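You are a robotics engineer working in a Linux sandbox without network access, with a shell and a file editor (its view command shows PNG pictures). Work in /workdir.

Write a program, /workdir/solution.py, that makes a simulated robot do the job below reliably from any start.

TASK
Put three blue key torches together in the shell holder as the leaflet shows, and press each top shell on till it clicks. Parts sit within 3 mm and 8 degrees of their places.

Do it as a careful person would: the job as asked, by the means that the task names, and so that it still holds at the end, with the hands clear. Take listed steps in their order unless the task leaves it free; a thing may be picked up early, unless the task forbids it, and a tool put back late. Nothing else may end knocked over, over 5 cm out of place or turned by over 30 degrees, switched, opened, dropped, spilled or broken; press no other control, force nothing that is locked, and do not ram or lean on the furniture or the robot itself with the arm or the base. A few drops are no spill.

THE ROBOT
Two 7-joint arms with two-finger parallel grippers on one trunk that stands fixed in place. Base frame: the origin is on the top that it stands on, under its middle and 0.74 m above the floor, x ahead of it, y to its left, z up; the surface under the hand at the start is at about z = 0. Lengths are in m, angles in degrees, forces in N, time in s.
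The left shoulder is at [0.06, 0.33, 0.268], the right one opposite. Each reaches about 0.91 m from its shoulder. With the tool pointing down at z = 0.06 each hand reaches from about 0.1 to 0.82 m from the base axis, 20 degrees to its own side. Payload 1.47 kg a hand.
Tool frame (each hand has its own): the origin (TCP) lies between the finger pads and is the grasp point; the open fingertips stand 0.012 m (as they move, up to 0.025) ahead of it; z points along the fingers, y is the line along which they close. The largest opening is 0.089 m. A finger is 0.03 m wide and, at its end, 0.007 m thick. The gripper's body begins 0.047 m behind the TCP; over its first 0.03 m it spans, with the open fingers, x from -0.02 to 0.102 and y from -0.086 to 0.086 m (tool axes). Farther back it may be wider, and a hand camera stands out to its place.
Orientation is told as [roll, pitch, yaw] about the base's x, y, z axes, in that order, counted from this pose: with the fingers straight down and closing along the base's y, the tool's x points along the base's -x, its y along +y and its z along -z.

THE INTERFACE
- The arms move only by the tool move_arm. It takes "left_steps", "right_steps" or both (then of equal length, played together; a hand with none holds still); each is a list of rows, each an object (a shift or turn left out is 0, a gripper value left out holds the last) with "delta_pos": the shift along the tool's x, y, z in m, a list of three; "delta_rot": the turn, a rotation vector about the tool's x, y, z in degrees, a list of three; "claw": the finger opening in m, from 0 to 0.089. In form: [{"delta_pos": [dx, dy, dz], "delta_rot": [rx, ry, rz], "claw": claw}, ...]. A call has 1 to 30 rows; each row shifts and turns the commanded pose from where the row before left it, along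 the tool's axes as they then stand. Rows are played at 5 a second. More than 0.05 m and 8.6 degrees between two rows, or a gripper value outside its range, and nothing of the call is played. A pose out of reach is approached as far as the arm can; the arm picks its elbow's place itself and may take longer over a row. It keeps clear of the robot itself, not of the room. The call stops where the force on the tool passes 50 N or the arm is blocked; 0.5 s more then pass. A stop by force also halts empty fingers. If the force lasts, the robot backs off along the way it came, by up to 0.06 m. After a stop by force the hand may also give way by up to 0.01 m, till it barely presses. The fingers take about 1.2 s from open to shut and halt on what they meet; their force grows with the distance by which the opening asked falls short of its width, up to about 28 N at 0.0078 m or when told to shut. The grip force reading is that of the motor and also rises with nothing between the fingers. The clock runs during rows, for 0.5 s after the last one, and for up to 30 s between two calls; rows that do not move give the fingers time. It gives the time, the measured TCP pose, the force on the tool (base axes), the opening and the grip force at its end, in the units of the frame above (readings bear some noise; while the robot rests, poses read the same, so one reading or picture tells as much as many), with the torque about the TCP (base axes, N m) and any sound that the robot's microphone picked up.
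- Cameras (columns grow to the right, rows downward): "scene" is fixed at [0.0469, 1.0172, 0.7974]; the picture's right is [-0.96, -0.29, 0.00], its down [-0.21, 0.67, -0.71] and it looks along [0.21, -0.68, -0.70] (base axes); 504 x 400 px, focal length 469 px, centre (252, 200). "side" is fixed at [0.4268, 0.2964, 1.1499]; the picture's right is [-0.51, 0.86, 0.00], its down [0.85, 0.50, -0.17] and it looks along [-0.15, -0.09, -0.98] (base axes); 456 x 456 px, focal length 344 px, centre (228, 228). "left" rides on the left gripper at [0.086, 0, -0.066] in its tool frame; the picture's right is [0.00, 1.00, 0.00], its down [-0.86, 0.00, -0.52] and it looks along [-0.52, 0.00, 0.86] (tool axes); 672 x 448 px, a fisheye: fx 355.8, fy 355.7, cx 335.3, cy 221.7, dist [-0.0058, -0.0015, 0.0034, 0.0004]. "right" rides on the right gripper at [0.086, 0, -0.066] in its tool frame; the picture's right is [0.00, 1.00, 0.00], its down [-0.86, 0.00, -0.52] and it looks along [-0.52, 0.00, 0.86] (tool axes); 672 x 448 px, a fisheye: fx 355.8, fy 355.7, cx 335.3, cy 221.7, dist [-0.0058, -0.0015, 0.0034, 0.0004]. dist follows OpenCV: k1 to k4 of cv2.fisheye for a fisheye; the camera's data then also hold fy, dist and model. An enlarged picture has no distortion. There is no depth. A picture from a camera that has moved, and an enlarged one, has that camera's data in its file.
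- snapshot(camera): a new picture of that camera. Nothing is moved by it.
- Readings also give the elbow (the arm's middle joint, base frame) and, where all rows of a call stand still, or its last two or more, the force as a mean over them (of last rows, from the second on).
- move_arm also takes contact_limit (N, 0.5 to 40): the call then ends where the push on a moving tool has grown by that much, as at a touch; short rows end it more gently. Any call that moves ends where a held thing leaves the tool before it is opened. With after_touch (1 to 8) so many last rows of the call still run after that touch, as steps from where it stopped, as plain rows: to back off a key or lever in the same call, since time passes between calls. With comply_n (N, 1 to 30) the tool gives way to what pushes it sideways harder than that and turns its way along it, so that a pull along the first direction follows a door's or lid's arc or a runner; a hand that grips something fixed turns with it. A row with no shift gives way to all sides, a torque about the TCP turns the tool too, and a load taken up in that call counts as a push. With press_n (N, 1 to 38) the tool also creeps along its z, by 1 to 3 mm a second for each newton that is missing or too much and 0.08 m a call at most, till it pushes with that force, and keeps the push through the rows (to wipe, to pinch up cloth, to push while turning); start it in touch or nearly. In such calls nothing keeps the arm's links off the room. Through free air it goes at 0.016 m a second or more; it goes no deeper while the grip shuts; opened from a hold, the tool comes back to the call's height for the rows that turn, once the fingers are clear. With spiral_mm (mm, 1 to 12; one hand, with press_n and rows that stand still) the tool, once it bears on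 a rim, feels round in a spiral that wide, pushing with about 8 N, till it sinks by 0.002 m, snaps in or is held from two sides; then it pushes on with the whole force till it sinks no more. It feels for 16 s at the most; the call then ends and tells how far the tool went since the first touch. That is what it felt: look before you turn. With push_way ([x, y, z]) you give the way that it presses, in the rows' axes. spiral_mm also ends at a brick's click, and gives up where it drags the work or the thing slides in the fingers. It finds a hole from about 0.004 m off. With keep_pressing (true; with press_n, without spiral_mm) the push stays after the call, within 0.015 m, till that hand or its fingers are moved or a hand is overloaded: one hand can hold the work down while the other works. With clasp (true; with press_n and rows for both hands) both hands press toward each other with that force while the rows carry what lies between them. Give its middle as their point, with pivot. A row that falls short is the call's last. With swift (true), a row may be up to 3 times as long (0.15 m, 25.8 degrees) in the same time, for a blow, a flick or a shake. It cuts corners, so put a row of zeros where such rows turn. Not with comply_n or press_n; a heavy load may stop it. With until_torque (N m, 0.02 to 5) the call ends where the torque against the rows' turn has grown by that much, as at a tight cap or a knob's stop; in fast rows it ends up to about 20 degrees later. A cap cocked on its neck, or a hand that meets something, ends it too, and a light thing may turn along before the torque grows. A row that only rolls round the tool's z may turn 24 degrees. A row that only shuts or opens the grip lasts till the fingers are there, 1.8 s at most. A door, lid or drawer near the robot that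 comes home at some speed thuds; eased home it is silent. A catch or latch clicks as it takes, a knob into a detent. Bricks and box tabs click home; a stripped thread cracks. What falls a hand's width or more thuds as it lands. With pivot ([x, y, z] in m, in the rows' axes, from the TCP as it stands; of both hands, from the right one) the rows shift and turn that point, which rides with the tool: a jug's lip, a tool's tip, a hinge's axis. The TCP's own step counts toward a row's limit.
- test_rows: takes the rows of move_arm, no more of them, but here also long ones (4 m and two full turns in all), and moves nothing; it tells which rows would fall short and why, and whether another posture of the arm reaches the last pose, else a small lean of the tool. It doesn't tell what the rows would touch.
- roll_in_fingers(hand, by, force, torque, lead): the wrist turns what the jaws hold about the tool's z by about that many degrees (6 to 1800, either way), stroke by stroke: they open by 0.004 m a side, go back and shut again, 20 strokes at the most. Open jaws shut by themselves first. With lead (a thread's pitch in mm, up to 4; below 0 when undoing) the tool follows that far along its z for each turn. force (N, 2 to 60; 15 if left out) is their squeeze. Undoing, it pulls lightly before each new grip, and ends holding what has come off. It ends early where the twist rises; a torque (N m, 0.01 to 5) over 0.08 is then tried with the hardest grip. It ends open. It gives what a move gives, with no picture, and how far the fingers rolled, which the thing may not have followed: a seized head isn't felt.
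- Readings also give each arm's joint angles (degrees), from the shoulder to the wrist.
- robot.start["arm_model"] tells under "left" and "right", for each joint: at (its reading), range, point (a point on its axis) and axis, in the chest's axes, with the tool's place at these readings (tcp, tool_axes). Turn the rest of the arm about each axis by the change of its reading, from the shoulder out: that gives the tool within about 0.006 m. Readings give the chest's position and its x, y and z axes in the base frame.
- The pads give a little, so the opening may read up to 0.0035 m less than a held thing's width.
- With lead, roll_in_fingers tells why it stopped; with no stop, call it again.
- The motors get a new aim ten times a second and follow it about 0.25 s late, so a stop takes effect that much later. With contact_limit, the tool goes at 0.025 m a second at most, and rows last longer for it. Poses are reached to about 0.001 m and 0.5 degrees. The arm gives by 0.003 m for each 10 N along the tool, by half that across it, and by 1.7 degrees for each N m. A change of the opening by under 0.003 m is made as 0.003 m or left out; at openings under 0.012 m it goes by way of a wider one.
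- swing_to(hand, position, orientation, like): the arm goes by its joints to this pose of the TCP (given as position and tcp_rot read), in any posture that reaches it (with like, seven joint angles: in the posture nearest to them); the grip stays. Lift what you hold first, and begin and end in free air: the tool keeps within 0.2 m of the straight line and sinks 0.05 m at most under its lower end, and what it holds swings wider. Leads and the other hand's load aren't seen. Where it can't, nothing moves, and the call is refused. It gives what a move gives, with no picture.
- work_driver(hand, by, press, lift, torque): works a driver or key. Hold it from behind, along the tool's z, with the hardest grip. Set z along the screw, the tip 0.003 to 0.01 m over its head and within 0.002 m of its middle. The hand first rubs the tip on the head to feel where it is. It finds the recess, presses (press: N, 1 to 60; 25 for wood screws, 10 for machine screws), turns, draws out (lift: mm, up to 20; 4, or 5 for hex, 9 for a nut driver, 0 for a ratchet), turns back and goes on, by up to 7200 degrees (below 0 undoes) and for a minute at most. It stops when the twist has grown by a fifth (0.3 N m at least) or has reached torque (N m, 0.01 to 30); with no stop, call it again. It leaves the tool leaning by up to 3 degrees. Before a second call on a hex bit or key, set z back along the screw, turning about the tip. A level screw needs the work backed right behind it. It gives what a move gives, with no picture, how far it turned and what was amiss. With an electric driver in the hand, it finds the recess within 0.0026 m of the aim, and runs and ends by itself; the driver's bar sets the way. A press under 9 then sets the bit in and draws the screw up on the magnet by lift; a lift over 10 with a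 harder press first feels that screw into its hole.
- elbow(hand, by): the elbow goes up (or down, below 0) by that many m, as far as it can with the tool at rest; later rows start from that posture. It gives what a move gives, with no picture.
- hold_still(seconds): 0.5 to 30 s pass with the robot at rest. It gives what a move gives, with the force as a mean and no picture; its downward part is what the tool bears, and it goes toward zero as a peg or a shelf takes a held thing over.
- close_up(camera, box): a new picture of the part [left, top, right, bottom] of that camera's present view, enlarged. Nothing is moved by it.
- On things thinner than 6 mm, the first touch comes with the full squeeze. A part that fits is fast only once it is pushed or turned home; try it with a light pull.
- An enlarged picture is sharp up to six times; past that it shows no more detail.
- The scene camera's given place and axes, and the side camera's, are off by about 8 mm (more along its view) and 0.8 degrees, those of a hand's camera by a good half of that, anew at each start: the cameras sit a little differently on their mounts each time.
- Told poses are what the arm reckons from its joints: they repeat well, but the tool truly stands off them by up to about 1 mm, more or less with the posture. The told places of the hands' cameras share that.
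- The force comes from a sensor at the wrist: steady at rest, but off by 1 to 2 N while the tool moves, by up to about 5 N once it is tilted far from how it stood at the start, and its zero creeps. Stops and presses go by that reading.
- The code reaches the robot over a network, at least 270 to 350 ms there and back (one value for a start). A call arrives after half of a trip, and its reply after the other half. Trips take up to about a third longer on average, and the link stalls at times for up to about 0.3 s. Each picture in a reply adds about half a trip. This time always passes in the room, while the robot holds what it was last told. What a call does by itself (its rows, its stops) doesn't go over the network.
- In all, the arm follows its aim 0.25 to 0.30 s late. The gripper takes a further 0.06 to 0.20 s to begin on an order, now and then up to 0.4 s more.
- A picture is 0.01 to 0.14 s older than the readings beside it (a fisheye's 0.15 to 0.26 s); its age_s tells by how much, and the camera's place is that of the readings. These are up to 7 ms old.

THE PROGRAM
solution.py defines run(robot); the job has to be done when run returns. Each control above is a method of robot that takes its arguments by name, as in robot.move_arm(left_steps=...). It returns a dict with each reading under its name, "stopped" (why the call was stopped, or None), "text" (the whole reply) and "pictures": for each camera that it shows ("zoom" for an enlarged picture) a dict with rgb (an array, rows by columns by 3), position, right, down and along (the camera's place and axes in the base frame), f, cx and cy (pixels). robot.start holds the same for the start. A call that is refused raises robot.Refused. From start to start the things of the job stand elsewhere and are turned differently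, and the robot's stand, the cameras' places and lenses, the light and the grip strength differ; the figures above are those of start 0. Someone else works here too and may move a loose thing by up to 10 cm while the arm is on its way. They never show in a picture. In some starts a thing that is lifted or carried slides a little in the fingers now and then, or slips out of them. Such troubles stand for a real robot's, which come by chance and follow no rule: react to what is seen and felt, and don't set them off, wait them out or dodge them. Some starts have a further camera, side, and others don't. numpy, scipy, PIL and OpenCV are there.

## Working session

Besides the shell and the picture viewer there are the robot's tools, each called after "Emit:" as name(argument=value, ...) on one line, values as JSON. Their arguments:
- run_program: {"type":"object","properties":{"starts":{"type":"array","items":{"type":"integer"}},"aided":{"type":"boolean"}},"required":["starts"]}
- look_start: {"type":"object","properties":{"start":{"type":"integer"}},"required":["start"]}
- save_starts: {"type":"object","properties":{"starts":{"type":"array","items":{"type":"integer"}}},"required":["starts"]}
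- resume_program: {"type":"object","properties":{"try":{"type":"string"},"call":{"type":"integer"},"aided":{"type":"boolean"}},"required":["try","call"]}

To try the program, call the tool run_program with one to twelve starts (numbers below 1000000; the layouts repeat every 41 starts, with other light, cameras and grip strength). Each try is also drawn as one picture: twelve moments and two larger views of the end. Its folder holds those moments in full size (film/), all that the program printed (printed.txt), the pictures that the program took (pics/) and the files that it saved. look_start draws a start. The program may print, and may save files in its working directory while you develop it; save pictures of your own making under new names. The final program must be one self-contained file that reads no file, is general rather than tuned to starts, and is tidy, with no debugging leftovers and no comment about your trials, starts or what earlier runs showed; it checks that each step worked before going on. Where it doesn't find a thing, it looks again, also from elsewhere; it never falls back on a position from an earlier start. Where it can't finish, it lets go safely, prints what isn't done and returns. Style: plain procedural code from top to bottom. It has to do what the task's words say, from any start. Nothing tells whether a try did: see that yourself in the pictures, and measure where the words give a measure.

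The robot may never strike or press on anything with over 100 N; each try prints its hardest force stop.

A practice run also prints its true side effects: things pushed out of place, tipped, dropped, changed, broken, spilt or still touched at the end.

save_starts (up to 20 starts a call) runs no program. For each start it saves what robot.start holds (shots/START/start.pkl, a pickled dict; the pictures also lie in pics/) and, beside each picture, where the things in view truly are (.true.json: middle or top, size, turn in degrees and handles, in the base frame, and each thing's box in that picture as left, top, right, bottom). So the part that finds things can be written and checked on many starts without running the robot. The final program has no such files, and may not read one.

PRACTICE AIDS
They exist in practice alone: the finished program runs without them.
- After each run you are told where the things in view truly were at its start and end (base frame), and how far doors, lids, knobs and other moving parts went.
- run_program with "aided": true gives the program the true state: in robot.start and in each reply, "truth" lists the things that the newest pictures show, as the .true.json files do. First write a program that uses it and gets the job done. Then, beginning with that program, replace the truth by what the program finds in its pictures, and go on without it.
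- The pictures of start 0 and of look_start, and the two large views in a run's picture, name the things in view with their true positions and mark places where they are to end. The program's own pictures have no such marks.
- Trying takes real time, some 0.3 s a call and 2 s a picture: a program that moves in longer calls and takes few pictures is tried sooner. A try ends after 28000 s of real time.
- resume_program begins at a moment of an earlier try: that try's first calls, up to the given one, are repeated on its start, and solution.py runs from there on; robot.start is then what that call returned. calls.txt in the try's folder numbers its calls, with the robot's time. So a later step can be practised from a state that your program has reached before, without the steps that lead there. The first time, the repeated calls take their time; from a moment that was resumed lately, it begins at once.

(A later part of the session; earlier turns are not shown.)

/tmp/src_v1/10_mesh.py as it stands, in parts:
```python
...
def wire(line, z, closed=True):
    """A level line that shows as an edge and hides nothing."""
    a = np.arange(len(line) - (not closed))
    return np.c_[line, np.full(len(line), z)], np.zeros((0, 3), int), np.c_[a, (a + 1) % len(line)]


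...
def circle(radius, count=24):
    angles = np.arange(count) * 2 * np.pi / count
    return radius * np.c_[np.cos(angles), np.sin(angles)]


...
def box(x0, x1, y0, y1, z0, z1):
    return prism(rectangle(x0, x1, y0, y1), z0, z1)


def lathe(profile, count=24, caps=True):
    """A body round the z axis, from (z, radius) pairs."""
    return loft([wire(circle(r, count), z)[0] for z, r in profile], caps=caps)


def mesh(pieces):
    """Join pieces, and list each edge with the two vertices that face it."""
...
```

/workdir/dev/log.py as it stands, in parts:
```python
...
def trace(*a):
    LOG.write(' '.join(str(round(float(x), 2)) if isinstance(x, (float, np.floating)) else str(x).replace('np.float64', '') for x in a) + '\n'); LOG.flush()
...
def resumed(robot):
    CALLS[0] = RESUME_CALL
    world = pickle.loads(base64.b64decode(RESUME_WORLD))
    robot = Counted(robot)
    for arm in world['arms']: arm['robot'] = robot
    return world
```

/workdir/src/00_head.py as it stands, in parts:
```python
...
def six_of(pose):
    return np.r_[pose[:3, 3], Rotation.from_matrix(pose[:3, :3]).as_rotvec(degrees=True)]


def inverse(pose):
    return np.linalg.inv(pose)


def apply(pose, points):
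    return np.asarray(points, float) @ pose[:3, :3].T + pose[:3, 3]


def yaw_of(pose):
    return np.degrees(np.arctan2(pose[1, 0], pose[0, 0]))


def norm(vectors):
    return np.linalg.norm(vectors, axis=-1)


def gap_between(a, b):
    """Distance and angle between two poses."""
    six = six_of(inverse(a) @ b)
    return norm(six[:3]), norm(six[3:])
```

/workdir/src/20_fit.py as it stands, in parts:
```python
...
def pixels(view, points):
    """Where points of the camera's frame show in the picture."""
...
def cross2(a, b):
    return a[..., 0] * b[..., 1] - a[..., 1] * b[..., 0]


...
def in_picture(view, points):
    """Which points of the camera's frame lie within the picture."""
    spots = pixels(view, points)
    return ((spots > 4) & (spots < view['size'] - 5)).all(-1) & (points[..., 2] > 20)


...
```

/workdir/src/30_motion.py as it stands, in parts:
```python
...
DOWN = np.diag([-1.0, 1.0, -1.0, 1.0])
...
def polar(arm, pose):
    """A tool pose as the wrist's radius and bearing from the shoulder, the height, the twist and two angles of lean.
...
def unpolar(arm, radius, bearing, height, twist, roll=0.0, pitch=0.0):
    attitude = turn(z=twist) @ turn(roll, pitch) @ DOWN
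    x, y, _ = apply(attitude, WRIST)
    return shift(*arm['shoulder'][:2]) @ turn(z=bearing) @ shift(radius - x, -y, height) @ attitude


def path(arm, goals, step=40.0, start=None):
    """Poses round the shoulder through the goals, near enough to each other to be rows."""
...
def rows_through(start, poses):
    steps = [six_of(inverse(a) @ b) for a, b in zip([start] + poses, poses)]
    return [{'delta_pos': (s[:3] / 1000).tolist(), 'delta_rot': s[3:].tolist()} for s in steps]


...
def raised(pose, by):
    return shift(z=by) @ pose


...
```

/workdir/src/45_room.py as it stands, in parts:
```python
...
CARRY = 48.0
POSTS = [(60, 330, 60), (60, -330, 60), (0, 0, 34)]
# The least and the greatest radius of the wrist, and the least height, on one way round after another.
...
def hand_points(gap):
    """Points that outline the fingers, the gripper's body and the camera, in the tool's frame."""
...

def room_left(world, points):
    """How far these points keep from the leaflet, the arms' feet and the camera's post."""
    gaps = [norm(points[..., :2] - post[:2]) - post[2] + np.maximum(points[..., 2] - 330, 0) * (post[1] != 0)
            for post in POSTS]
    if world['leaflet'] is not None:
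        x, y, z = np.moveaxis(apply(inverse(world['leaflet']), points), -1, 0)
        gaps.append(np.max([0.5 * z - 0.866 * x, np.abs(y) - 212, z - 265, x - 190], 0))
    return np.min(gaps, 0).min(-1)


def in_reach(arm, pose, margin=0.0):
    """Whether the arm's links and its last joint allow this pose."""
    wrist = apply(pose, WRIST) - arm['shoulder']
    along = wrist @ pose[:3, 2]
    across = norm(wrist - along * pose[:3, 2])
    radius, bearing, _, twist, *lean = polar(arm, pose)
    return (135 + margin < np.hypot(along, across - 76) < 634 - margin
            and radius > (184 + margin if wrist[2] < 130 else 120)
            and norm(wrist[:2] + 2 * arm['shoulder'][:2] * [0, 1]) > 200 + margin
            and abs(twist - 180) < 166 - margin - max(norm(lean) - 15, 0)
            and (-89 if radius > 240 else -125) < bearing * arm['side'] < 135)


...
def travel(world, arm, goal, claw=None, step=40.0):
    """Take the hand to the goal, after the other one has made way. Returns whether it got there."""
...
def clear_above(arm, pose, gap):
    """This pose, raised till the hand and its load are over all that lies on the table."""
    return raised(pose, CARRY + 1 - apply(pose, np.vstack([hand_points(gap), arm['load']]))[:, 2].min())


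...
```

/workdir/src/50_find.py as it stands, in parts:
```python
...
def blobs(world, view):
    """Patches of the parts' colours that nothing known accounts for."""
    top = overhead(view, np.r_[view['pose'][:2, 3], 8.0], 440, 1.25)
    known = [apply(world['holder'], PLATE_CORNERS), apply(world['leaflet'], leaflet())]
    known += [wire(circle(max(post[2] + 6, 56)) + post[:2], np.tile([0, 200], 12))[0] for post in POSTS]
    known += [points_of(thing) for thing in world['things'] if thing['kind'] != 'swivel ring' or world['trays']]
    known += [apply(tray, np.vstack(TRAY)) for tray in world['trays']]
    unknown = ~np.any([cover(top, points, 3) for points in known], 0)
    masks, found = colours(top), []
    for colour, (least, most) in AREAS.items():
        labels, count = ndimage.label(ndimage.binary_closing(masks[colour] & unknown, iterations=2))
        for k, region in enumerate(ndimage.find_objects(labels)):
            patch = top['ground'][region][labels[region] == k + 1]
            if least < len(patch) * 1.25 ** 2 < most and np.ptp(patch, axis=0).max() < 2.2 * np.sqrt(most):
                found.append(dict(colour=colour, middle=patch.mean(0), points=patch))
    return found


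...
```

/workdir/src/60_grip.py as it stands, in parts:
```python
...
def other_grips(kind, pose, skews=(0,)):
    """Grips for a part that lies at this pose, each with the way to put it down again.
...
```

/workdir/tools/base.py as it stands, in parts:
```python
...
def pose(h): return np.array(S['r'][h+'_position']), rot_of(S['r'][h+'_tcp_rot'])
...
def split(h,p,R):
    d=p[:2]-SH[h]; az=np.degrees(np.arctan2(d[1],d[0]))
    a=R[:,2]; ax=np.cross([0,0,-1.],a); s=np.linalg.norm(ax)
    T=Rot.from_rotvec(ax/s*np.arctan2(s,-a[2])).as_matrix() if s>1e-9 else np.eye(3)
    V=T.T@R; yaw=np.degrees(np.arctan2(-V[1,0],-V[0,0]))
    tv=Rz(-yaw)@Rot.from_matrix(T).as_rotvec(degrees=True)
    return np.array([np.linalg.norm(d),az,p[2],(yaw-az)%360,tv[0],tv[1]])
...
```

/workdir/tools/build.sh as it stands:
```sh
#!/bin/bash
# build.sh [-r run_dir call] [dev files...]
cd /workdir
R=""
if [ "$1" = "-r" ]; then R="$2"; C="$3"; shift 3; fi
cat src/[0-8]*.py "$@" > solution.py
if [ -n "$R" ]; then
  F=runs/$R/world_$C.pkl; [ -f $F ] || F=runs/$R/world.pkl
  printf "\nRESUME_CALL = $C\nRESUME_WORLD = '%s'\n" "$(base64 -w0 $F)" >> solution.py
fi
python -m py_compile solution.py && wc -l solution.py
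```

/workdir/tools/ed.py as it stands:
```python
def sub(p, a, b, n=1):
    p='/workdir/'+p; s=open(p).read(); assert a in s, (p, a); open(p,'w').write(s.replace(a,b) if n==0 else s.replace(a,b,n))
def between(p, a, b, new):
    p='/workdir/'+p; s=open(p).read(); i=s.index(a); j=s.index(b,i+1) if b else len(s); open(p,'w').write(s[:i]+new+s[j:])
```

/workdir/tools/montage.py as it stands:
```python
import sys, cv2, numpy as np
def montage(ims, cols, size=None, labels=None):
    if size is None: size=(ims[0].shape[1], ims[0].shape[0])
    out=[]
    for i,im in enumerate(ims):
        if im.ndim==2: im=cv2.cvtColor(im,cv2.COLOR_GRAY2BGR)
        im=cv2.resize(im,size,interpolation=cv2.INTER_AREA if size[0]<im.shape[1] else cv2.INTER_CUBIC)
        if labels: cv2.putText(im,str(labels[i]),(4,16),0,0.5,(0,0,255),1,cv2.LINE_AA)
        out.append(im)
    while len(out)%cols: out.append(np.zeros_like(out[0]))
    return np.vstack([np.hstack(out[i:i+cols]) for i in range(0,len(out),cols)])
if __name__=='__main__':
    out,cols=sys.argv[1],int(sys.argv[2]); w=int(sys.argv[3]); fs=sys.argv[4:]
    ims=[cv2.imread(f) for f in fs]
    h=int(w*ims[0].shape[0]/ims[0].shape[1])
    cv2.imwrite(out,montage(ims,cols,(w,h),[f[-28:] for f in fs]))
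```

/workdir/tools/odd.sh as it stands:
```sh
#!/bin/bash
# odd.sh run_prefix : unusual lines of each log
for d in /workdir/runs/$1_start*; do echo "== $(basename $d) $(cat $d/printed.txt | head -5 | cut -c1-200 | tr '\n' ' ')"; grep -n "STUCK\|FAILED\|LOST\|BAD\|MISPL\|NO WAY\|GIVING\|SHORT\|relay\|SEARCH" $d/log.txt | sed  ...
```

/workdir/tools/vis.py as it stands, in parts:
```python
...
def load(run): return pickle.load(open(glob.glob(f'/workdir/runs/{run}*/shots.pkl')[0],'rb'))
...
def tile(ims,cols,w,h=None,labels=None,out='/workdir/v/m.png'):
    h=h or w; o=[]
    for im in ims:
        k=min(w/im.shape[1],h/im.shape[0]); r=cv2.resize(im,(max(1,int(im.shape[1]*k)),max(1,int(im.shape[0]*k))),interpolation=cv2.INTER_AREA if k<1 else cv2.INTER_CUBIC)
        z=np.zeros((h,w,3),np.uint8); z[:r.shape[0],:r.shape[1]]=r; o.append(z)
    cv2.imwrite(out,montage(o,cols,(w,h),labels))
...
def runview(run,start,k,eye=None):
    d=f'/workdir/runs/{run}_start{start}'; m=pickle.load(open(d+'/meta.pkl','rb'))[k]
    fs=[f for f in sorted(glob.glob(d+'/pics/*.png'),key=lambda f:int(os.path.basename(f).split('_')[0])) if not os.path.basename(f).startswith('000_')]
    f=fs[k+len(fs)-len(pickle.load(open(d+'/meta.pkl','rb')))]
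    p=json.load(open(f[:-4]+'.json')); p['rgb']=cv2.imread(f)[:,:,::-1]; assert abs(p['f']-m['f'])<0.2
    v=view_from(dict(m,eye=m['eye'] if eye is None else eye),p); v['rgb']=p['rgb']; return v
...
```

```bash
cd /workdir; sed -i 's/SHORT\\|relay\\|SEARCH/SHORT\\|SEARCH\\|hunt\\|REFUSED/' tools/odd.sh; tools/odd.sh 026 24
```

```text
== 026_start11 Not done: torch 3 lacks its reflector, button, swivel ring, top shell. 
143: STUCK
218:[78] [79] [80] [81] hunt reflector [64.29 -62.88 18. ] [(0.73), (0.37), (0.26), (0.26), (0.24), (0.23), (0.22), (0.22)] [(0.24), (0.17), (0.14), (
219:hunt reflector [64.29 -62.88 18. ] [(0.73), (0.37), (0.37), (0.31), (0.3), (0.27), (0.27), (0.26)] [(0.25), (0.21), (0.36), (0.14), (0.15), (0.14)
225:[85] [86] [87] [88] hunt reflector [65.23 -64.02 18. ] [(0.74), (0.42), (0.32), (0.29), (0.26), (0.25), (0.24), (0.24)] [(0.4), (0.21), (0.31), (0
226:hunt reflector [65.23 -64.02 18. ] [(0.74), (0.5), (0.42), (0.32), (0.31), (0.29), (0.29), (0.27)] [(0.41), (0.29), (0.21), (0.32), (0.22), (0.18)
233:[94] [95] [96] hunt reflector [64.97 -64.01 18. ] [(0.72), (0.57), (0.24), (0.24), (0.23), (0.22), (0.22), (0.22)] [(0.25), (0.22), (0.14), (0.15)
234:hunt reflector [64.97 -64.01 18. ] [(0.72), (0.57), (0.34), (0.33), (0.28), (0.27), (0.27), (0.25)] [(0.25), (0.23), (0.16), (0.16), (0.15), (0.14
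241:[102] [103] [104] hunt reflector [65.08 -63.88 18. ] [(0.72), (0.57), (0.42), (0.3), (0.25), (0.23), (0.21), (0.21)] [(0.27), (0.17), (0.18), (0.1
242:hunt reflector [65.08 -63.88 18. ] [(0.72), (0.57), (0.42), (0.33), (0.31), (0.3), (0.28), (0.28)] [(0.27), (0.17), (0.18), (0.15), (0.15), (0.26)
248:[108] [109] [110] [111] hunt reflector [65.22 -63.83 18. ] [(0.73), (0.38), (0.32), (0.27), (0.25), (0.24), (0.24), (0.23)] [(0.47), (0.36), (0.29
249:hunt reflector [65.22 -63.83 18. ] [(0.73), (0.38), (0.34), (0.32), (0.3), (0.28), (0.27), (0.27)] [(0.47), (0.36), (0.23), (0.29), (0.18), (0.17)
256:[117] [118] [119] hunt reflector [64.98 -63.86 18. ] [(0.75), (0.39), (0.29), (0.24), (0.23), (0.22), (0.22), (0.21)] [(0.36), (0.16), (0.21), (0.
257:hunt reflector [64.98 -63.86 18. ] [(0.75), (0.39), (0.36), (0.29), (0.28), (0.28), (0.27), (0.26)] [(0.37), (0.16), (0.16), (0.21), (0.16), (0.15
263:[123] [124] [125] [126] hunt reflector [65.17 -63.85 18. ] [(0.73), (0.4), (0.25), (0.23), (0.21), (0.21), (0.21), (0.21)] [(0.4), (0.16), (0.13),
264:hunt reflector [65.17 -63.85 18. ] [(0.73), (0.5), (0.4), (0.35), (0.3), (0.28), (0.25), (0.25)] [(0.4), (0.24), (0.16), (0.19), (0.17), (0.15), (
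271:[132] [133] [134] hunt reflector [65.31 -63.95 18. ] [(0.73), (0.33), (0.28), (0.25), (0.25), (0.25), (0.24), (0.23)] [(0.38), (0.19), (0.12), (0.
272:hunt reflector [65.31 -63.95 18. ] [(0.73), (0.33), (0.28), (0.28), (0.27), (0.25), (0.25), (0.25)] [(0.38), (0.19), (0.16), (0.13), (0.16), (0.13
278:[138] [139] [140] [141] hunt reflector [64.89 -63.89 18. ] [(0.7), (0.38), (0.26), (0.25), (0.24), (0.23), (0.22), (0.2)] [(0.42), (0.15), (0.15),
279:hunt reflector [64.89 -63.89 18. ] [(0.7), (0.38), (0.34), (0.31), (0.31), (0.3), (0.29), (0.28)] [(0.42), (0.15), (0.26), (0.16), (0.18), (0.18),
286:[145] [146] [147] [148] hunt reflector [64.99 -63.9 18. ] [(0.73), (0.57), (0.44), (0.26), (0.25), (0.24), (0.24), (0.23)] [(0.46), (0.35), (0.29)
287:hunt reflector [64.99 -63.9 18. ] [(0.73), (0.57), (0.44), (0.4), (0.35), (0.3), (0.29), (0.28)] [(0.45), (0.37), (0.29), (0.4), (0.32), (0.16), (
294:[154] [155] [156] hunt reflector [65.12 -63.68 18. ] [(0.74), (0.39), (0.3), (0.24), (0.24), (0.22), (0.21), (0.21)] [(0.39), (0.15), (0.18), (0.1
295:hunt reflector [65.12 -63.68 18. ] [(0.74), (0.39), (0.32), (0.31), (0.3), (0.28), (0.28), (0.24)] [(0.38), (0.15), (0.16), (0.16), (0.19), (0.16)
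301:[160] [161] [162] [163] hunt reflector [65.11 -63.77 18. ] [(0.73), (0.38), (0.25), (0.24), (0.24), (0.24), (0.23), (0.23)] [(0.41), (0.27), (0.17
== 026_start12 Not done: torch 3 lacks its button, swivel ring, top shell. 
284: FELL SHORT right [374. 81.47 75.59 210.98 -0.55 58. ] [121.0, 49.1, -58.4, 128.5, -45.8, -51.4, 59.3] ((119.28241284193494), (27.002370204775804)
288: SWING REFUSED it found no way there; nothing moved
289: FELL SHORT left [238.29 -120.96 78.56 173.52 0.49 -36. ] [109.7, -34.4, 9.8, 168.4, 0.7, 79.8, -9.1] ((32.433438264374594), (2.956245330681912)) 
293: FELL SHORT right [429.8 73.66 75.59 238.8 -0.55 58. ] [76.2, 7.6, 1.8, 133.3, 78.9, 33.7, -117.3] ((95.11024454619798), (13.925563272563098)) fel
295:NO WAY button
== 026_start14 
86: STUCK
202: check bottom shell [2.29 -0.25 2.27 -0.3 -0.19 -0.16] 0.72 BAD
206:[78] check bottom shell [2.16 0.6 2.41 -0.06 -0.41 0.03] 0.68 BAD
411: STOP FAILED
== 026_start3 
157: STUCK
164: STUCK
268: SWING REFUSED it found no way there; nothing moved
269: FELL SHORT left [224.37 -48.02 76.15 318.09 -0. 14.04] [43.1, -41.0, -18.5, 157.5, -20.1, 67.5, 125.2] ((143.4817679213991), (7.119111662360697))
273: SWING REFUSED it found no way there; nothing moved
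274: FELL SHORT left [251.45 -53.35 77.33 143.41 0. -24. ] [49.1, -31.7, -17.5, 129.2, -9.6, 81.1, 118.3] ((287.12322856246055), (172.9754840337589)) 
393: check swivel ring [-1.86 0.37 -1.8 -0.01 2.41 -0.15] 0.43 BAD
== 026_start4 
227: check bottom shell [-2.35 1.6 0.28 -0.02 -0.2 -0.61] 0.69 BAD
303: check bottom shell [-2.7 1.62 0.78 0.26 0.23 -0.37] 0.69 BAD
308:[97] check bottom shell [-2.86 0.62 0.42 0.01 0.25 -0.26] 0.68 BAD
310:[99] check bottom shell [-3.23 1.23 0.55 0.16 0.04 -0.24] 0.72 BAD
311: MISPLACED bottom shell True
327: check bottom shell [-2.7 1.77 0.05 0.22 -0.11 -0.19] 0.67 BAD
332:[105] check bottom shell [-2.24 1.97 -0.04 0.02 -0. -0.25] 0.68 BAD
334:[107] check bottom shell [-1.94 2.01 0.51 0.33 0.22 -0.24] 0.7 BAD
335: MISPLACED bottom shell True
351: check bottom shell [-1.66 2.07 0.23 0.24 -0.06 0.02] 0.68 BAD
441:[130] check top shell [-1.99 3.36 0.44 3.19 -1.25 -1.12] 0.68 BAD
442:[131] [132] check top shell [-1.08 4.14 0.09 7.78 -1.04 -0.84] 0.73 BAD
443:[133] [134] check top shell [-1.09 2.84 0.75 2.08 0.03 -0.79] 0.87 BAD
461:[138] check top shell [-2.05 1.52 1. 2.46 -0.6 -0.37] 0.65 BAD
462:[139] [140] check top shell [-1.22 2.6 0.85 7.28 -0.77 -0.19] 0.76 BAD
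```

```bash
cd /workdir; show(){ sed -n "$2p" runs/$1/log.txt | sed 's/  */ /g; s/\[ /[/g' | cut -c1-${3:-200}; }; declare -f show > tools/show.sh; show 026_start11 213,226; echo; show 026_start12 278,296; grep -n "found button\|found refl" runs/026_start1[12]/log.txt | sed 's/  */ /g' | cut -c1-150 | head -14
```

```text
 check bottom shell [0.74 0.6 0.8 0.03 0.13 -0.09] 0.69 
 check reflector [-0.91 -0.22 -1.51 2.38 -0.6 1.46] 0.85 
=== saved at call 291 cpu 86.62
reflector to 2 right price 2.6 relay
[77] look reflector right [60.05 -59.1 9.81 9.69 -11.06 82.2 ] moved [3.54 4.33 -0.95 -1.54 0.58 -5.71] [0.05, 0.05, 0.05]
[78] [79] [80] [81] hunt reflector [64.29 -62.88 18. ] [(0.73), (0.37), (0.26), (0.26), (0.24), (0.23), (0.22), (0.22)] [(0.24), (0.17), (0.14), (0.13), (0.14), (0.13), (0.13), (0.14)] [66.52 -63.82 6
hunt reflector [64.29 -62.88 18. ] [(0.73), (0.37), (0.37), (0.31), (0.3), (0.27), (0.27), (0.26)] [(0.25), (0.21), (0.36), (0.14), (0.15), (0.14), (0.15), (0.14)] [8.81 -10.76 12.86 22.33 0.61 -90.64
[82] [83] identify pale [67.26 -63.32] [('cell', (0.17)), ('cell', (0.16)), ('cell', (0.16)), ('refl', (0.74)), ('refl', (0.21)), ('refl', (0.21)), ('refl', (0.21)), ('refl', (0.2)), ('refl', (0.2)), 
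 found reflector [65.23 -64.02 10.29 10.57 -10.63 87.95] 88.38 0.74
=== saved at call 304 cpu 151.16
reflector to 2 right price 2.42 relay
[84] look reflector right [77.26 -70.68 10.51 0.18 -9. 0.69] moved [-6.09 -12.2 1.73 -17.17 3.41 -86.03] [0.04, 0.2, 0.14]
[85] [86] [87] [88] hunt reflector [65.23 -64.02 18. ] [(0.74), (0.42), (0.32), (0.29), (0.26), (0.25), (0.24), (0.24)] [(0.4), (0.21), (0.31), (0.18), (0.16), (0.15), (0.15), (0.15)] [65.16 -63.92 9.
hunt reflector [65.23 -64.02 18. ] [(0.74), (0.5), (0.42), (0.32), (0.31), (0.29), (0.29), (0.27)] [(0.41), (0.29), (0.21), (0.32), (0.22), (0.18), (0.14), (0.15)] [65.16 -63.92 9.3 10.39 -10.86 87.98

 check reflector [-0.69 0.82 -1.45 -0.82 -0.18 -1.82] 0.79 
 check bottom shell [0.02 -0.81 0.47 0.1 0.22 0.34] 0.71 
 check cell module [-0.37 0.62 -1.45 0.12 -0. 0.11] 0.79 
=== saved at call 383 cpu 102.01
button to 2 right price 7.15 relay
 unwind right fell short [121.1, 49.1, -58.4, 128.5, -45.8, -51.4, 59.3] [374. 81.47 75.59 210.98 -0.55 58. ]
 FELL SHORT right [374. 81.47 75.59 210.98 -0.55 58. ] [121.0, 49.1, -58.4, 128.5, -45.8, -51.4, 59.3] ((119.28241284193494), (27.002370204775804)) fell short
=== saved at call 386 cpu 102.4
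button to 2 left price 8.09 relay
 unwind left fell short [110.3, -46.0, 9.3, 155.7, -0.3, 105.3, -12.8] [238.29 -120.96 78.56 173.52 0.49 -36. ]
 SWING REFUSED it found no way there; nothing moved
 FELL SHORT left [238.29 -120.96 78.56 173.52 0.49 -36. ] [109.7, -34.4, 9.8, 168.4, 0.7, 79.8, -9.1] ((32.433438264374594), (2.956245330681912)) fell short
=== saved at call 392 cpu 102.97
button to 2 right price 9.21 relay
 unwind right fell short [115.6, 52.6, -55.5, 125.3, -48.0, -62.7, 51.8] [429.8 73.66 75.59 238.8 -0.55 58. ]
 FELL SHORT right [429.8 73.66 75.59 238.8 -0.55 58. ] [76.2, 7.6, 1.8, 133.3, 78.9, 33.7, -117.3] ((95.11024454619798), (13.925563272563098)) fell short
=== saved at call 398 cpu 103.5
NO WAY button
swivel ring to 0 right price 0.0 
runs/026_start11/log.txt:36: found button [ 428.84 -41.62 -0.39 -0.23 -0.01 -126.3 ] -126.3 0.65
runs/026_start11/log.txt:38: found button [ 200.5 11.68 -0.13 -0.61 0.23 -117.23] -117.23 0.6
runs/026_start11/log.txt:42: found button [186.71 -37.46 -0.71 0.47 0.5 168.92] 168.92 0.75
runs/026_start11/log.txt:44: found reflector [150.23 12. 9.96 2.98 -13.71 22.74] 22.83 0.77
runs/026_start11/log.txt:46: found reflector [ 64.29 -62.88 9.86 10.95 -11.04 88.02] 88.49 0.75
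runs/026_start11/log.txt:50: found reflector [ 378.2 -143.17 9.79 1.55 -13.88 12.56] 12.62 0.77
runs/026_start11/log.txt:221: found reflector [ 65.23 -64.02 10.29 10.57 -10.63 87.95] 88.38 0.74
runs/026_start11/log.txt:228: found reflector [ 64.97 -64.01 10.25 10.44 -10.68 87.98] 88.42 0.74
runs/026_start11/log.txt:236: found reflector [ 65.08 -63.88 10.23 10.52 -10.62 88.02] 88.45 0.75
runs/026_start11/log.txt:244: found reflector [ 65.22 -63.83 10.37 10.61 -10.58 87.92] 88.34 0.75
runs/026_start11/log.txt:251: found reflector [ 64.98 -63.86 10.21 10.59 -10.52 87.98] 88.4 0.75
runs/026_start11/log.txt:259: found reflector [ 65.17 -63.85 10.31 10.51 -10.54 87.98] 88.41 0.75
runs/026_start11/log.txt:266: found reflector [ 65.31 -63.95 10.25 10.42 -10.71 87.98] 88.43 0.75
runs/026_start11/log.txt:274: found reflector [ 64.89 -63.89 10.33 10.43 -10.65 87.91] 88.35 0.75
```

```bash
cd /workdir; cat > tools/see.py <<'EOF'
exec(open('/workdir/tools/vis.py').read())
run,s=sys.argv[1],int(sys.argv[2]); ks=[int(k) for k in sys.argv[3:]]
ims=[np.ascontiguousarray(runview(run,s,k)['rgb'][:,:,::-1]) for k in ks]
tile(ims,min(len(ks),3),400,labels=[str(k) for k in ks])
for k in ks: print(k,six_of(runview(run,s,k)['tool']@DOWN).round(0))
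EOF
python tools/see.py 026 11 77 78 79 80 81 84
```

```text
77 [ 64. -64.  73.  -0.  -0. -91.]
78 [ 64. -64.  73.  -0.  -0. -92.]
79 [ 118.  -41.  266.   11.    2. -156.]
80 [  38. -128.  200.    2.    8.  -26.]
81 [  38. -128.  200.    2.    8.  -26.]
84 [ 65. -65.  72.  -0.   0. -92.]
```

View /workdir/v/m.png

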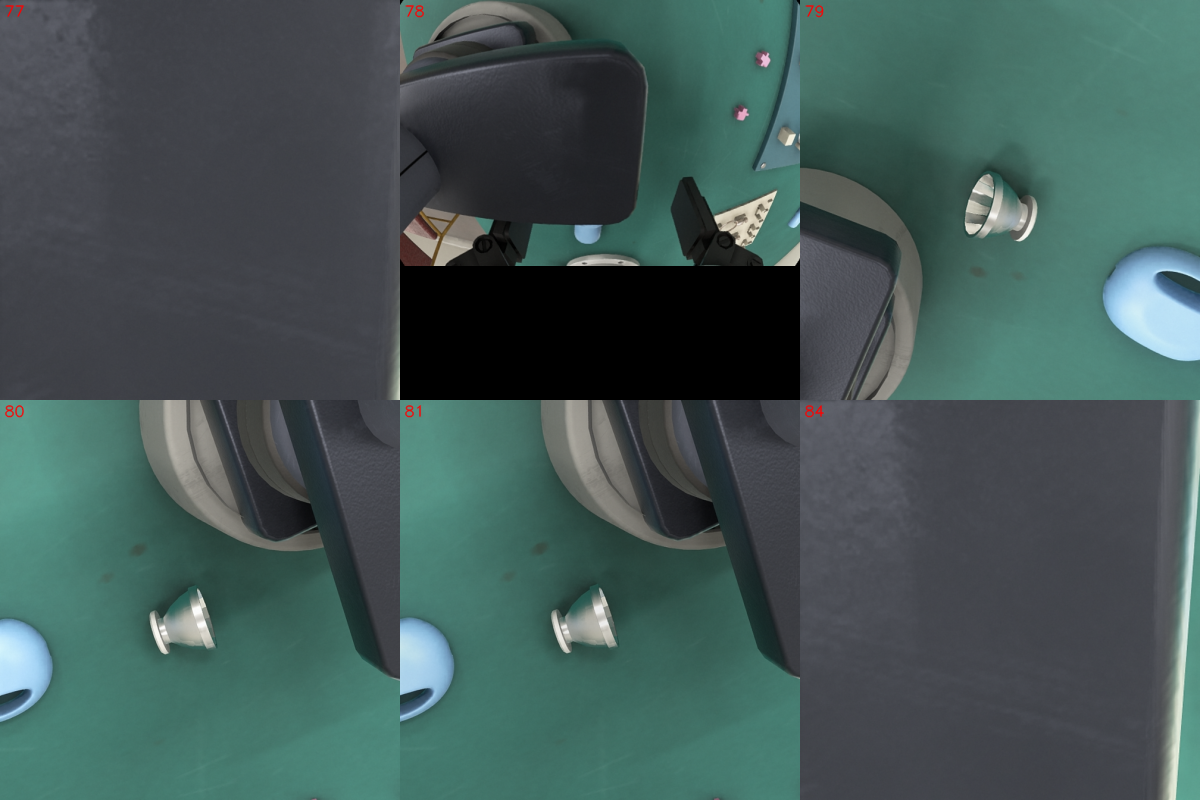

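```bash
cd /workdir; cat > /tmp/t.py <<'EOF'
exec(open('/workdir/tools/vis.py').read())
meta=pickle.load(open('/workdir/runs/026_start11/meta.pkl','rb'))
ims=[];labs=[]
w=pickle.load(open('/workdir/runs/026_start11/world_291.pkl','rb'))
eyes={a['hand']:a['eye'] for a in w['arms']}
for k,m in enumerate(meta[:100]):
    if abs(m['f']-356)<15:
        v=runview('026',11,k,eyes[m['hand']])
        p=apply(inverse(v['pose']),[[40,0,80]])
        if in_picture(v,p)[0] and norm(p[0])<480:
            uv=pixels(v,p)[0]; print(k,v['pose'][:3,3].round(),uv.round())
            im=np.ascontiguousarray(v['rgb'][:,:,::-1]); ims.append(im); labs.append(str(k))
tile(ims[:6],3,500,334,labels=labs[:6])
EOF
python /tmp/t.py
```

```text
0 [303.  42. 431.] [533. 337.]
28 [267.  33. 418.] [523. 251.]
78 [ 64.  33. 145.] [225. 199.]
82 [-40. -93. 285.] [519. 138.]
85 [ 66.  32. 144.] [217. 197.]
89 [-39. -94. 285.] [522. 137.]
92 [ 65.  17. 169.] [240. 184.]
97 [-40. -94. 284.] [521. 138.]
```

View /workdir/v/m.png

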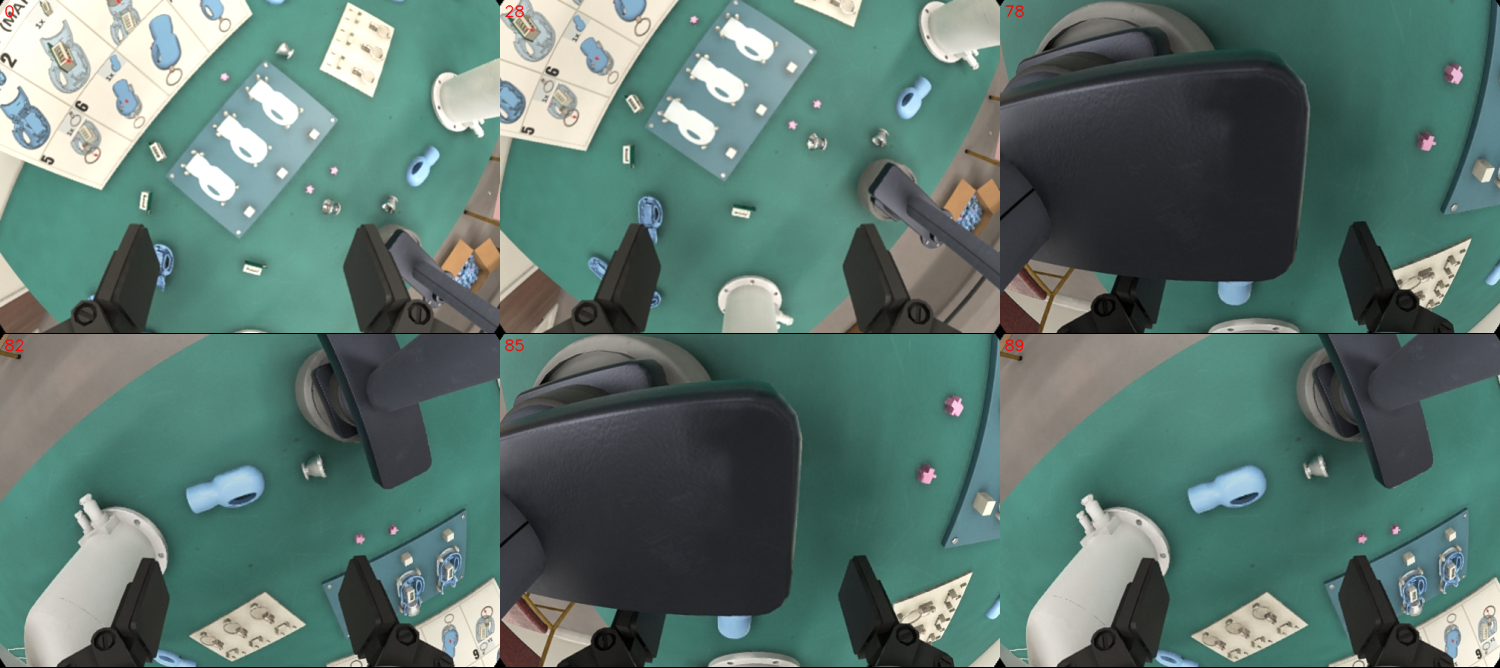

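```bash
cd /workdir; cat > /tmp/t.py <<'EOF'
exec(open('/workdir/tools/vis.py').read())
w=pickle.load(open('/workdir/runs/026_start11/world_291.pkl','rb'))
eyes={a['hand']:a['eye'] for a in w['arms']}
meta=pickle.load(open('/workdir/runs/026_start11/meta.pkl','rb'))
V={k:runview('026',11,k,eyes[meta[k]['hand']]) for k in (28,78,82,79,80)}
def tri(obs):
    r=least_squares(lambda p:np.concatenate([pixels(V[k],apply(inverse(V[k]['pose']),p))-uv for k,uv in obs]),[60,0,80.]); return r.x.round(1),r.fun.round(1)
print(tri([(78,(412,92)),(82,(582,186))]),tri([(78,(392,378)),(82,(517,210))]))
M=mesh([box(-70,76,-24,24,80,88),lathe([(0,45),(15,45)]),lathe([(88,16),(300,16)])])
ims=[]
for k,v in V.items():
    im=np.ascontiguousarray(v['rgb'][:,:,::-1])
    for a,b in M['edges'][M['sharp']]:
        P=np.linspace(M['points'][a],M['points'][b],12); s=apply(inverse(v['pose']),P); 
        for u in pixels(v,s)[in_picture(v,s)]: cv2.circle(im,(int(u[0]),int(u[1])),1,(0,0,255),-1)
    ims.append(im)
tile(ims[:4],2,672,448)
EOF
python /tmp/t.py
```

```text
(array([ 72.8,  25.9, 106.3]), array([ 1. ,  0.5,  0.4, -6.5])) (array([ 73.3, -25.7, 106.5]), array([-1.1, -0.6,  1. ,  3.6]))
```

View /workdir/v/m.png

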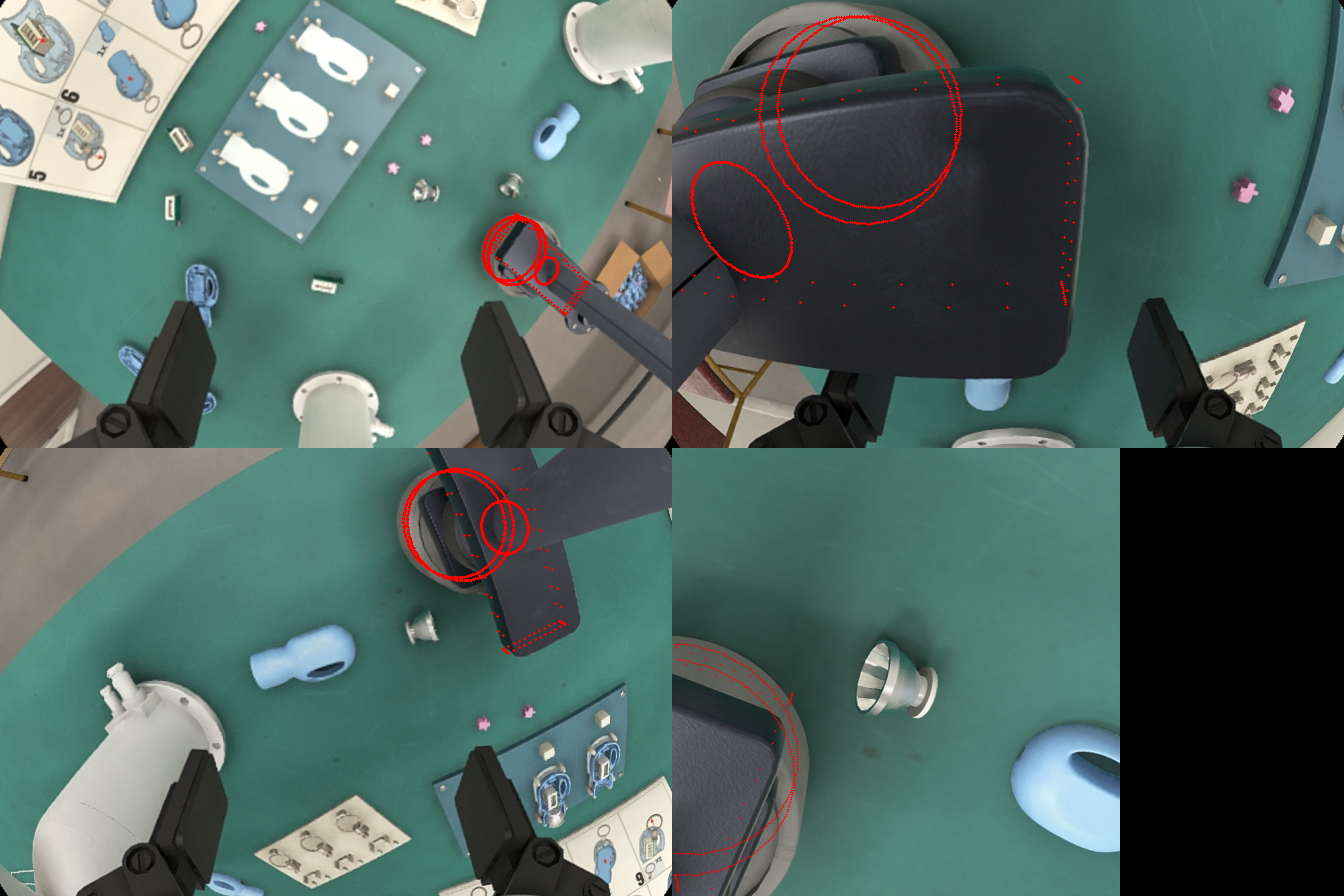

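```bash
cd /workdir; cat > /tmp/t.py <<'EOF'
exec(open('/workdir/tools/plan.py').read().split("if __name__")[0])
w=pickle.load(open('/workdir/runs/026_start12/world_383.pkl','rb'))
t=[x for x in w['things'] if x['kind']=='button' and 'nest' not in x][0]
print(t['pose'][:3,3],yaw_of(t['pose']))
arm=w['arms'][0]
for g in other_grips('button',t['pose'],(0,20,-20,40,-40,60,-60)):
    tool=t['pose']@g['pose']; p=polar(arm,tool)
    r=room_left(w,apply(tool,hand_points(g['span']+6)))
    if p[0]>190 and -100<p[1]<0 and r>-6: print(p.round(),'room',round(r),in_reach(arm,tool,3),in_reach(arm,raised(tool,50),3),round(g['price'],1),round(g['play'],1),round(g['span'],1))
print(w['arms'][0]['failed'].__len__())
EOF
python /tmp/t.py | head -40; python - <<'EOF'
import pickle
s=pickle.load(open('/workdir/shots/12/start.pkl','rb'))
for j in s['arm_model']['left']['joints'] if 'joints' in s['arm_model']['left'] else s['arm_model']['left']: print(j)
EOF
```

```text
[ 27.5 246.9  -0.4] 92.70759769635185
[235. -96.  29. 188.   0. -36.] room 3 True True 1.8 0.6 12.0
[223. -83.  29. 195.   0. -36.] room 2 True True 3.2 0.6 13.2
[266. -80.  28.  13.  -1.  48.] room -1 False False 3.8 0.4 13.2
[295. -79.  26.  12.  -1.  58.] room 7 False False 4.3 0.5 13.2
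[247. -66.  28.  18.  -1.  48.] room 0 False False 5.1 0.4 13.4
[276. -64.  26.  16.  -1.  58.] room 7 False False 5.6 0.5 13.4
[264. -56.  26.  19.  -0.  58.] room 1 False False 6.6 0.6 14.6
[216. -76.  29. 199.   0. -36.] room 2 True True 6.8 0.6 15.6
[258. -73.  28.  16.  -0.  48.] room 0 False False 7.4 0.5 15.6
[287. -72.  26.  14.  -0.  58.] room 6 False False 7.9 0.6 15.6
0
at
range
point
axis
slides
tcp
tool_axes
```

```bash
cd /workdir; python - <<'EOF'
import pickle
s=pickle.load(open('/workdir/shots/12/start.pkl','rb'))
print(s['arm_model']['left']['range'])
exec(open('/workdir/tools/ed.py').read())
between('src/45_room.py','def room_left','def in_reach','''def room_left(world, points):
    """How far these points keep from the leaflet, the arms' feet, the camera's post and its bracket."""
    x, y, z = np.moveaxis(points, -1, 0)
    gaps = [np.maximum(np.hypot(x - post[0], y - post[1]) - post[2], z - post[3]) for post in POSTS]
    gaps.append(np.max([np.abs(x) - 74, np.abs(y) - 27, z - 107], 0))
    if world['leaflet'] is not None:
        x, y, z = np.moveaxis(apply(inverse(world['leaflet']), points), -1, 0)
        gaps.append(np.max([0.5 * z - 0.866 * x, np.abs(y) - 212, z - 265, x - 190], 0))
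    return np.min(gaps, 0).min(-1)


''')
sub('src/45_room.py',"POSTS = [(60, 330, 60), (60, -330, 60), (0, 0, 34)]","# The place, radius and height of the arms' feet and of the camera's post.\nPOSTS = [(60, 330, 56, 330), (60, 330, 64, 15), (60, -330, 56, 330), (60, -330, 64, 15), (0, 0, 30, 2000), (0, 0, 51, 30)]")
sub('src/45_room.py',"    radius, bearing, _, twist, *lean = polar(arm, pose)\n","    radius, bearing, _, twist, *_ = polar(arm, pose)\n    aside = np.degrees(np.arcsin(abs(cross2(wrist, pose[:3, 2])) / radius))\n")
sub('src/45_room.py',"166 - margin - max(norm(lean) - 15, 0)","170 - margin - max(aside - 10, 0)")
sub('src/50_find.py',"wire(circle(max(post[2] + 6, 56)) + post[:2], np.tile([0, 200], 12))[0] for post in POSTS]","wire(circle(post[2] + 3) + post[:2], np.tile([0, min(post[3], 200)], 12))[0] for post in POSTS]")
EOF
cat > dev/cand.py <<'EOF'

def run(robot):
    w = resumed(robot)
    t=[x for x in w['things'] if x['kind']=='button' and 'nest' not in x][0]
    arm=w['arms'][0]
    for g in other_grips('button',t['pose'],(0,20,-20,40,-40,60,-60)):
        tool=t['pose']@g['pose']; p=polar(arm,tool)
        r=room_left(w,apply(tool,hand_points(g['span']+6)))
        if p[0]>190 and -100<p[1]<0 and r>-2:
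            ok=travel(w,arm,clear_above(arm,tool,g['span']+12),g['span']+12)
            print(p.round(),'room',round(r),ok,arm['joints'],np.round(gap_between(arm['pose'],clear_above(arm,tool,g['span']+12))))
            if ok:
                print('   ',w['arms'][0]['robot'].test_rows(left_steps=rows_through(arm['pose'],path(arm,[tool],10)))['text'][:200])
EOF
tools/build.sh -r 026_start12 383 dev/log.py dev/cand.py
```

```text
[[-175.0, 175.0], [-116.0, 118.0], [-175.0, 175.0], [-3.0, 181.0], [-175.0, 175.0], [-95.0, 178.0], [-175.0, 175.0]]
1712 solution.py
```

Emit:
resume_program(try="026_start12", call=383)

```text
start 12: the program ran to its end; ended at 964 s after 45 calls; force stops 0; side effects: none; picture: runs/027_start12/film.png
truly, at the start (base frame, m): bottom shell middle [0.292, 0.316, 0.01], turned -19.0 degrees; cell module middle [0.383, 0.472, 0.009], turned 39.0 degrees; lamp reflector middle [0.093, 0.001, 0.011], turned 86.0 degrees; large button middle [0.453, 0.059, 0.004], turned 74.0 degrees; swivel ring middle [0.276, -0.064, 0.013], turned -1.0 degrees; bottom shell middle [0.288, 0.452, 0.01], turned -66.0 degrees; cell module middle [0.209, 0.559, 0.009], turned -120.0 degrees; lamp reflector middle [0.173, 0.181, 0.012], turned -108.0 degrees; large button middle [0.203, 0.391, 0.004], turned -164.0 degrees; swivel ring middle [0.275, -0.12, 0.013], turned -1.0 degrees; bottom shell middle [0.411, 0.531, 0.01], turned -3.0 degrees; cell module middle [0.438, 0.233, 0.009], turned -135.0 degrees; lamp reflector middle [0.148, -0.038, 0.012], turned 24.0 degrees; swivel ring middle [0.274, -0.176, 0.013], turned -1.0 degrees; top shell middle [0.155, -0.194, 0.008], turned -109.0 degrees; top shell middle [0.458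, -0.199, 0.008], turned 175.0 degrees
truly, at the end (base frame, m): bottom shell middle [0.335, 0.204, 0.018], turned 0.0 degrees; cell module middle [0.328, 0.036, 0.024], turned 0.0 degrees; lamp reflector middle [0.365, 0.2, 0.024], turned 2.0 degrees; large button middle [0.342, 0.135, 0.024], turned -39.0 degrees; swivel ring middle [0.276, -0.064, 0.013], turned -1.0 degrees; bottom shell middle [0.335, 0.042, 0.018], turned 1.0 degrees; cell module middle [0.327, 0.117, 0.024], turned 0.0 degrees; lamp reflector middle [0.365, 0.12, 0.024], turned -1.0 degrees; large button middle [0.343, 0.055, 0.024], turned -39.0 degrees; swivel ring middle [0.275, -0.12, 0.013], turned -1.0 degrees; bottom shell middle [0.334, 0.122, 0.018], turned 0.0 degrees; cell module middle [0.327, 0.198, 0.024], turned 0.0 degrees; lamp reflector middle [0.366, 0.039, 0.024], turned 1.0 degrees; swivel ring middle [0.274, -0.176, 0.013], turned -1.0 degrees; top shell middle [0.155, -0.194, 0.008], turned -109.0 degrees; top shell middle [0.458, -0.199, 0.008], turned 175.0 degrees
[235. -96.  29. 188.   0. -36.] room 3 False [77.1, -32.2, 20.1, 170.2, 14.2, 76.4, -2.9] [13.  2.]
[223. -83.  29. 195.   0. -36.] room 3 False [71.1, -35.7, 12.5, 172.0, 15.5, 77.1, 5.1] [20.  3.]
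[266. -80.  28.  13.  -1.  48.] room 3 False [71.4, -16.6, 9.4, 164.2, 12.5, 78.0, -175.1] [15.  2.]
[295. -79.  26.  12.  -1.  58.] room 7 False [68.9, -2.5, 10.0, 157.7, 11.1, 80.7, -175.6] [11.  2.]
[247. -66.  28.  18.  -1.  48.] room 4 False [65.0, -22.6, 1.0, 167.5, 14.5, 78.7, -169.9] [23.  3.]
[276. -64.  26.  16.  -1.  58.] room 5 False [63.3, -8.1, 0.9, 161.4, 14.8, 80.7, -172.8] [19.  3.]
[264. -56.  26.  19.  -0.  58.] room 3 False [60.3, -10.8, -3.6, 163.5, 15.9, 80.0, -170.7] [21.  4.]
[216. -76.  29. 199.   0. -36.] room 1 False [68.2, -37.6, 9.1, 172.8, 15.5, 77.6, 10.0] [24.  3.]
[258. -73.  28.  16.  -0.  48.] room 3 False [67.8, -18.8, 5.4, 165.5, 13.7, 78.3, -172.2] [19.  3.]
[287. -72.  26.  14.  -0.  58.] room 5 False [67.3, -5.3, 4.2, 159.4, 12.6, 80.5, -173.8] [15.  3.]
```

```bash
cd /workdir; cat > dev/cand.py <<'EOF'

def run(robot):
    w = resumed(robot)
    t=[x for x in w['things'] if x['kind']=='button' and 'nest' not in x][0]
    arm=w['arms'][0]
    travel(w,arm,unpolar(arm,300,-60,200,180),30)
    seen=set()
    for g in other_grips('button',t['pose'],(0,10,-10,20,-20,30,-30,40,-40)):
        tool=t['pose']@g['pose']
        for arm in w['arms']:
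            p=polar(arm,tool)
            r=room_left(w,apply(tool,hand_points(g['span']+6)))
            key=(arm['hand'],round(p[1]/3),round(p[3]/10),round(p[5]/5))
            if r>4 and 120<p[0]<620 and key not in seen:
                seen.add(key)
                t0=time.time()
                reply=arm['robot'].test_rows(**{arm['hand']+'_steps':rows_through(arm['pose'],path(arm,[raised(tool,60)],60)[::2]+[raised(tool,50),tool])})
                trace(arm['hand'],p.round(),'room',round(r),in_reach(arm,tool),round(time.time()-t0,1),reply['text'][:400].replace('\n',' | '))
    trace(list(reply))
EOF
tools/build.sh -r 026_start12 383 dev/log.py dev/cand.py
```

```text
1718 solution.py
```

Emit:
resume_program(try="026_start12", call=383)

```text
start 12: the program ran to its end; ended at 857 s after 36 calls; force stops 0; side effects: none; picture: runs/028_start12/film.png
truly, at the start (base frame, m): bottom shell middle [0.292, 0.316, 0.01], turned -19.0 degrees; cell module middle [0.383, 0.472, 0.009], turned 39.0 degrees; lamp reflector middle [0.093, 0.001, 0.011], turned 86.0 degrees; large button middle [0.453, 0.059, 0.004], turned 74.0 degrees; swivel ring middle [0.276, -0.064, 0.013], turned -1.0 degrees; bottom shell middle [0.288, 0.452, 0.01], turned -66.0 degrees; cell module middle [0.209, 0.559, 0.009], turned -120.0 degrees; lamp reflector middle [0.173, 0.181, 0.012], turned -108.0 degrees; large button middle [0.203, 0.391, 0.004], turned -164.0 degrees; swivel ring middle [0.275, -0.12, 0.013], turned -1.0 degrees; bottom shell middle [0.411, 0.531, 0.01], turned -3.0 degrees; cell module middle [0.438, 0.233, 0.009], turned -135.0 degrees; lamp reflector middle [0.148, -0.038, 0.012], turned 24.0 degrees; swivel ring middle [0.274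, -0.176, 0.013], turned -1.0 degrees; top shell middle [0.155, -0.194, 0.008], turned -109.0 degrees; top shell middle [0.458, -0.199, 0.008], turned 175.0 degrees
truly, at the end (base frame, m): bottom shell middle [0.335, 0.204, 0.018], turned 0.0 degrees; cell module middle [0.328, 0.036, 0.024], turned 0.0 degrees; lamp reflector middle [0.365, 0.2, 0.024], turned 2.0 degrees; large button middle [0.342, 0.135, 0.024], turned -39.0 degrees; swivel ring middle [0.276, -0.064, 0.013], turned -1.0 degrees; bottom shell middle [0.335, 0.042, 0.018], turned 1.0 degrees; cell module middle [0.327, 0.117, 0.024], turned 0.0 degrees; lamp reflector middle [0.365, 0.12, 0.024], turned -1.0 degrees; swivel ring middle [0.275, -0.12, 0.013], turned -1.0 degrees; bottom shell middle [0.334, 0.122, 0.018], turned 0.0 degrees; cell module middle [0.327, 0.198, 0.024], turned 0.0 degrees; lamp reflector middle [0.366, 0.039, 0.024], turned 1.0 degrees; swivel ring middle [0.274, -0.176, 0.013], turned -1.0 degrees; top shell middle [0.155, -0.194, 0.008], turned -109.0 degrees; top shell middle [0.458, -0.199, 0.008], turned 175.0 degrees; top shell middle [0.329, -0.298, 0.008], turned 151.0 degrees
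```

```bash
cd /workdir; wc -l runs/028_start12/log.txt; sed 's/  */ /g; s/\[ /[/g' runs/028_start12/log.txt | head -3;  sed 's/  */ /g; s/\[ /[/g' runs/028_start12/log.txt | tail -1
```

```text
34 runs/028_start12/log.txt
left [273. -88. 28. 10. -1. 48.] room 5 True 0.8 left hand would fall short: row 10, 11, 12, 13, 14, 17, 18, 19 (row 10: the arm would meet the robot's body; short by 0.031 m and 12.0 degrees; another posture of the arm reaches the last pose)
right [387. 88. 28. 194. -1. 48.] room 5 True 1.0 right hand would fall short: row 13, 14, 15, 16, 17, 18 (row 13: the arm would meet the other arm; short by 0.068 m and 8.0 degrees; no clear posture reaches the last pose from here; it does with the tool turned by [29.0, 7.0, 0.0] degrees about the base axes)
left [244. -158. 28. 341. 0. 48.] room 4 False 0.4 left hand would fall short: row 5, 6, 7, 8, 9, 10 (row 5: the arm would meet the robot's body; short by 0.02 m and 5.0 degrees; no clear posture reaches the last pose from here)
['stopped', 'text', 'right hand would fall short', 'pictures']
```

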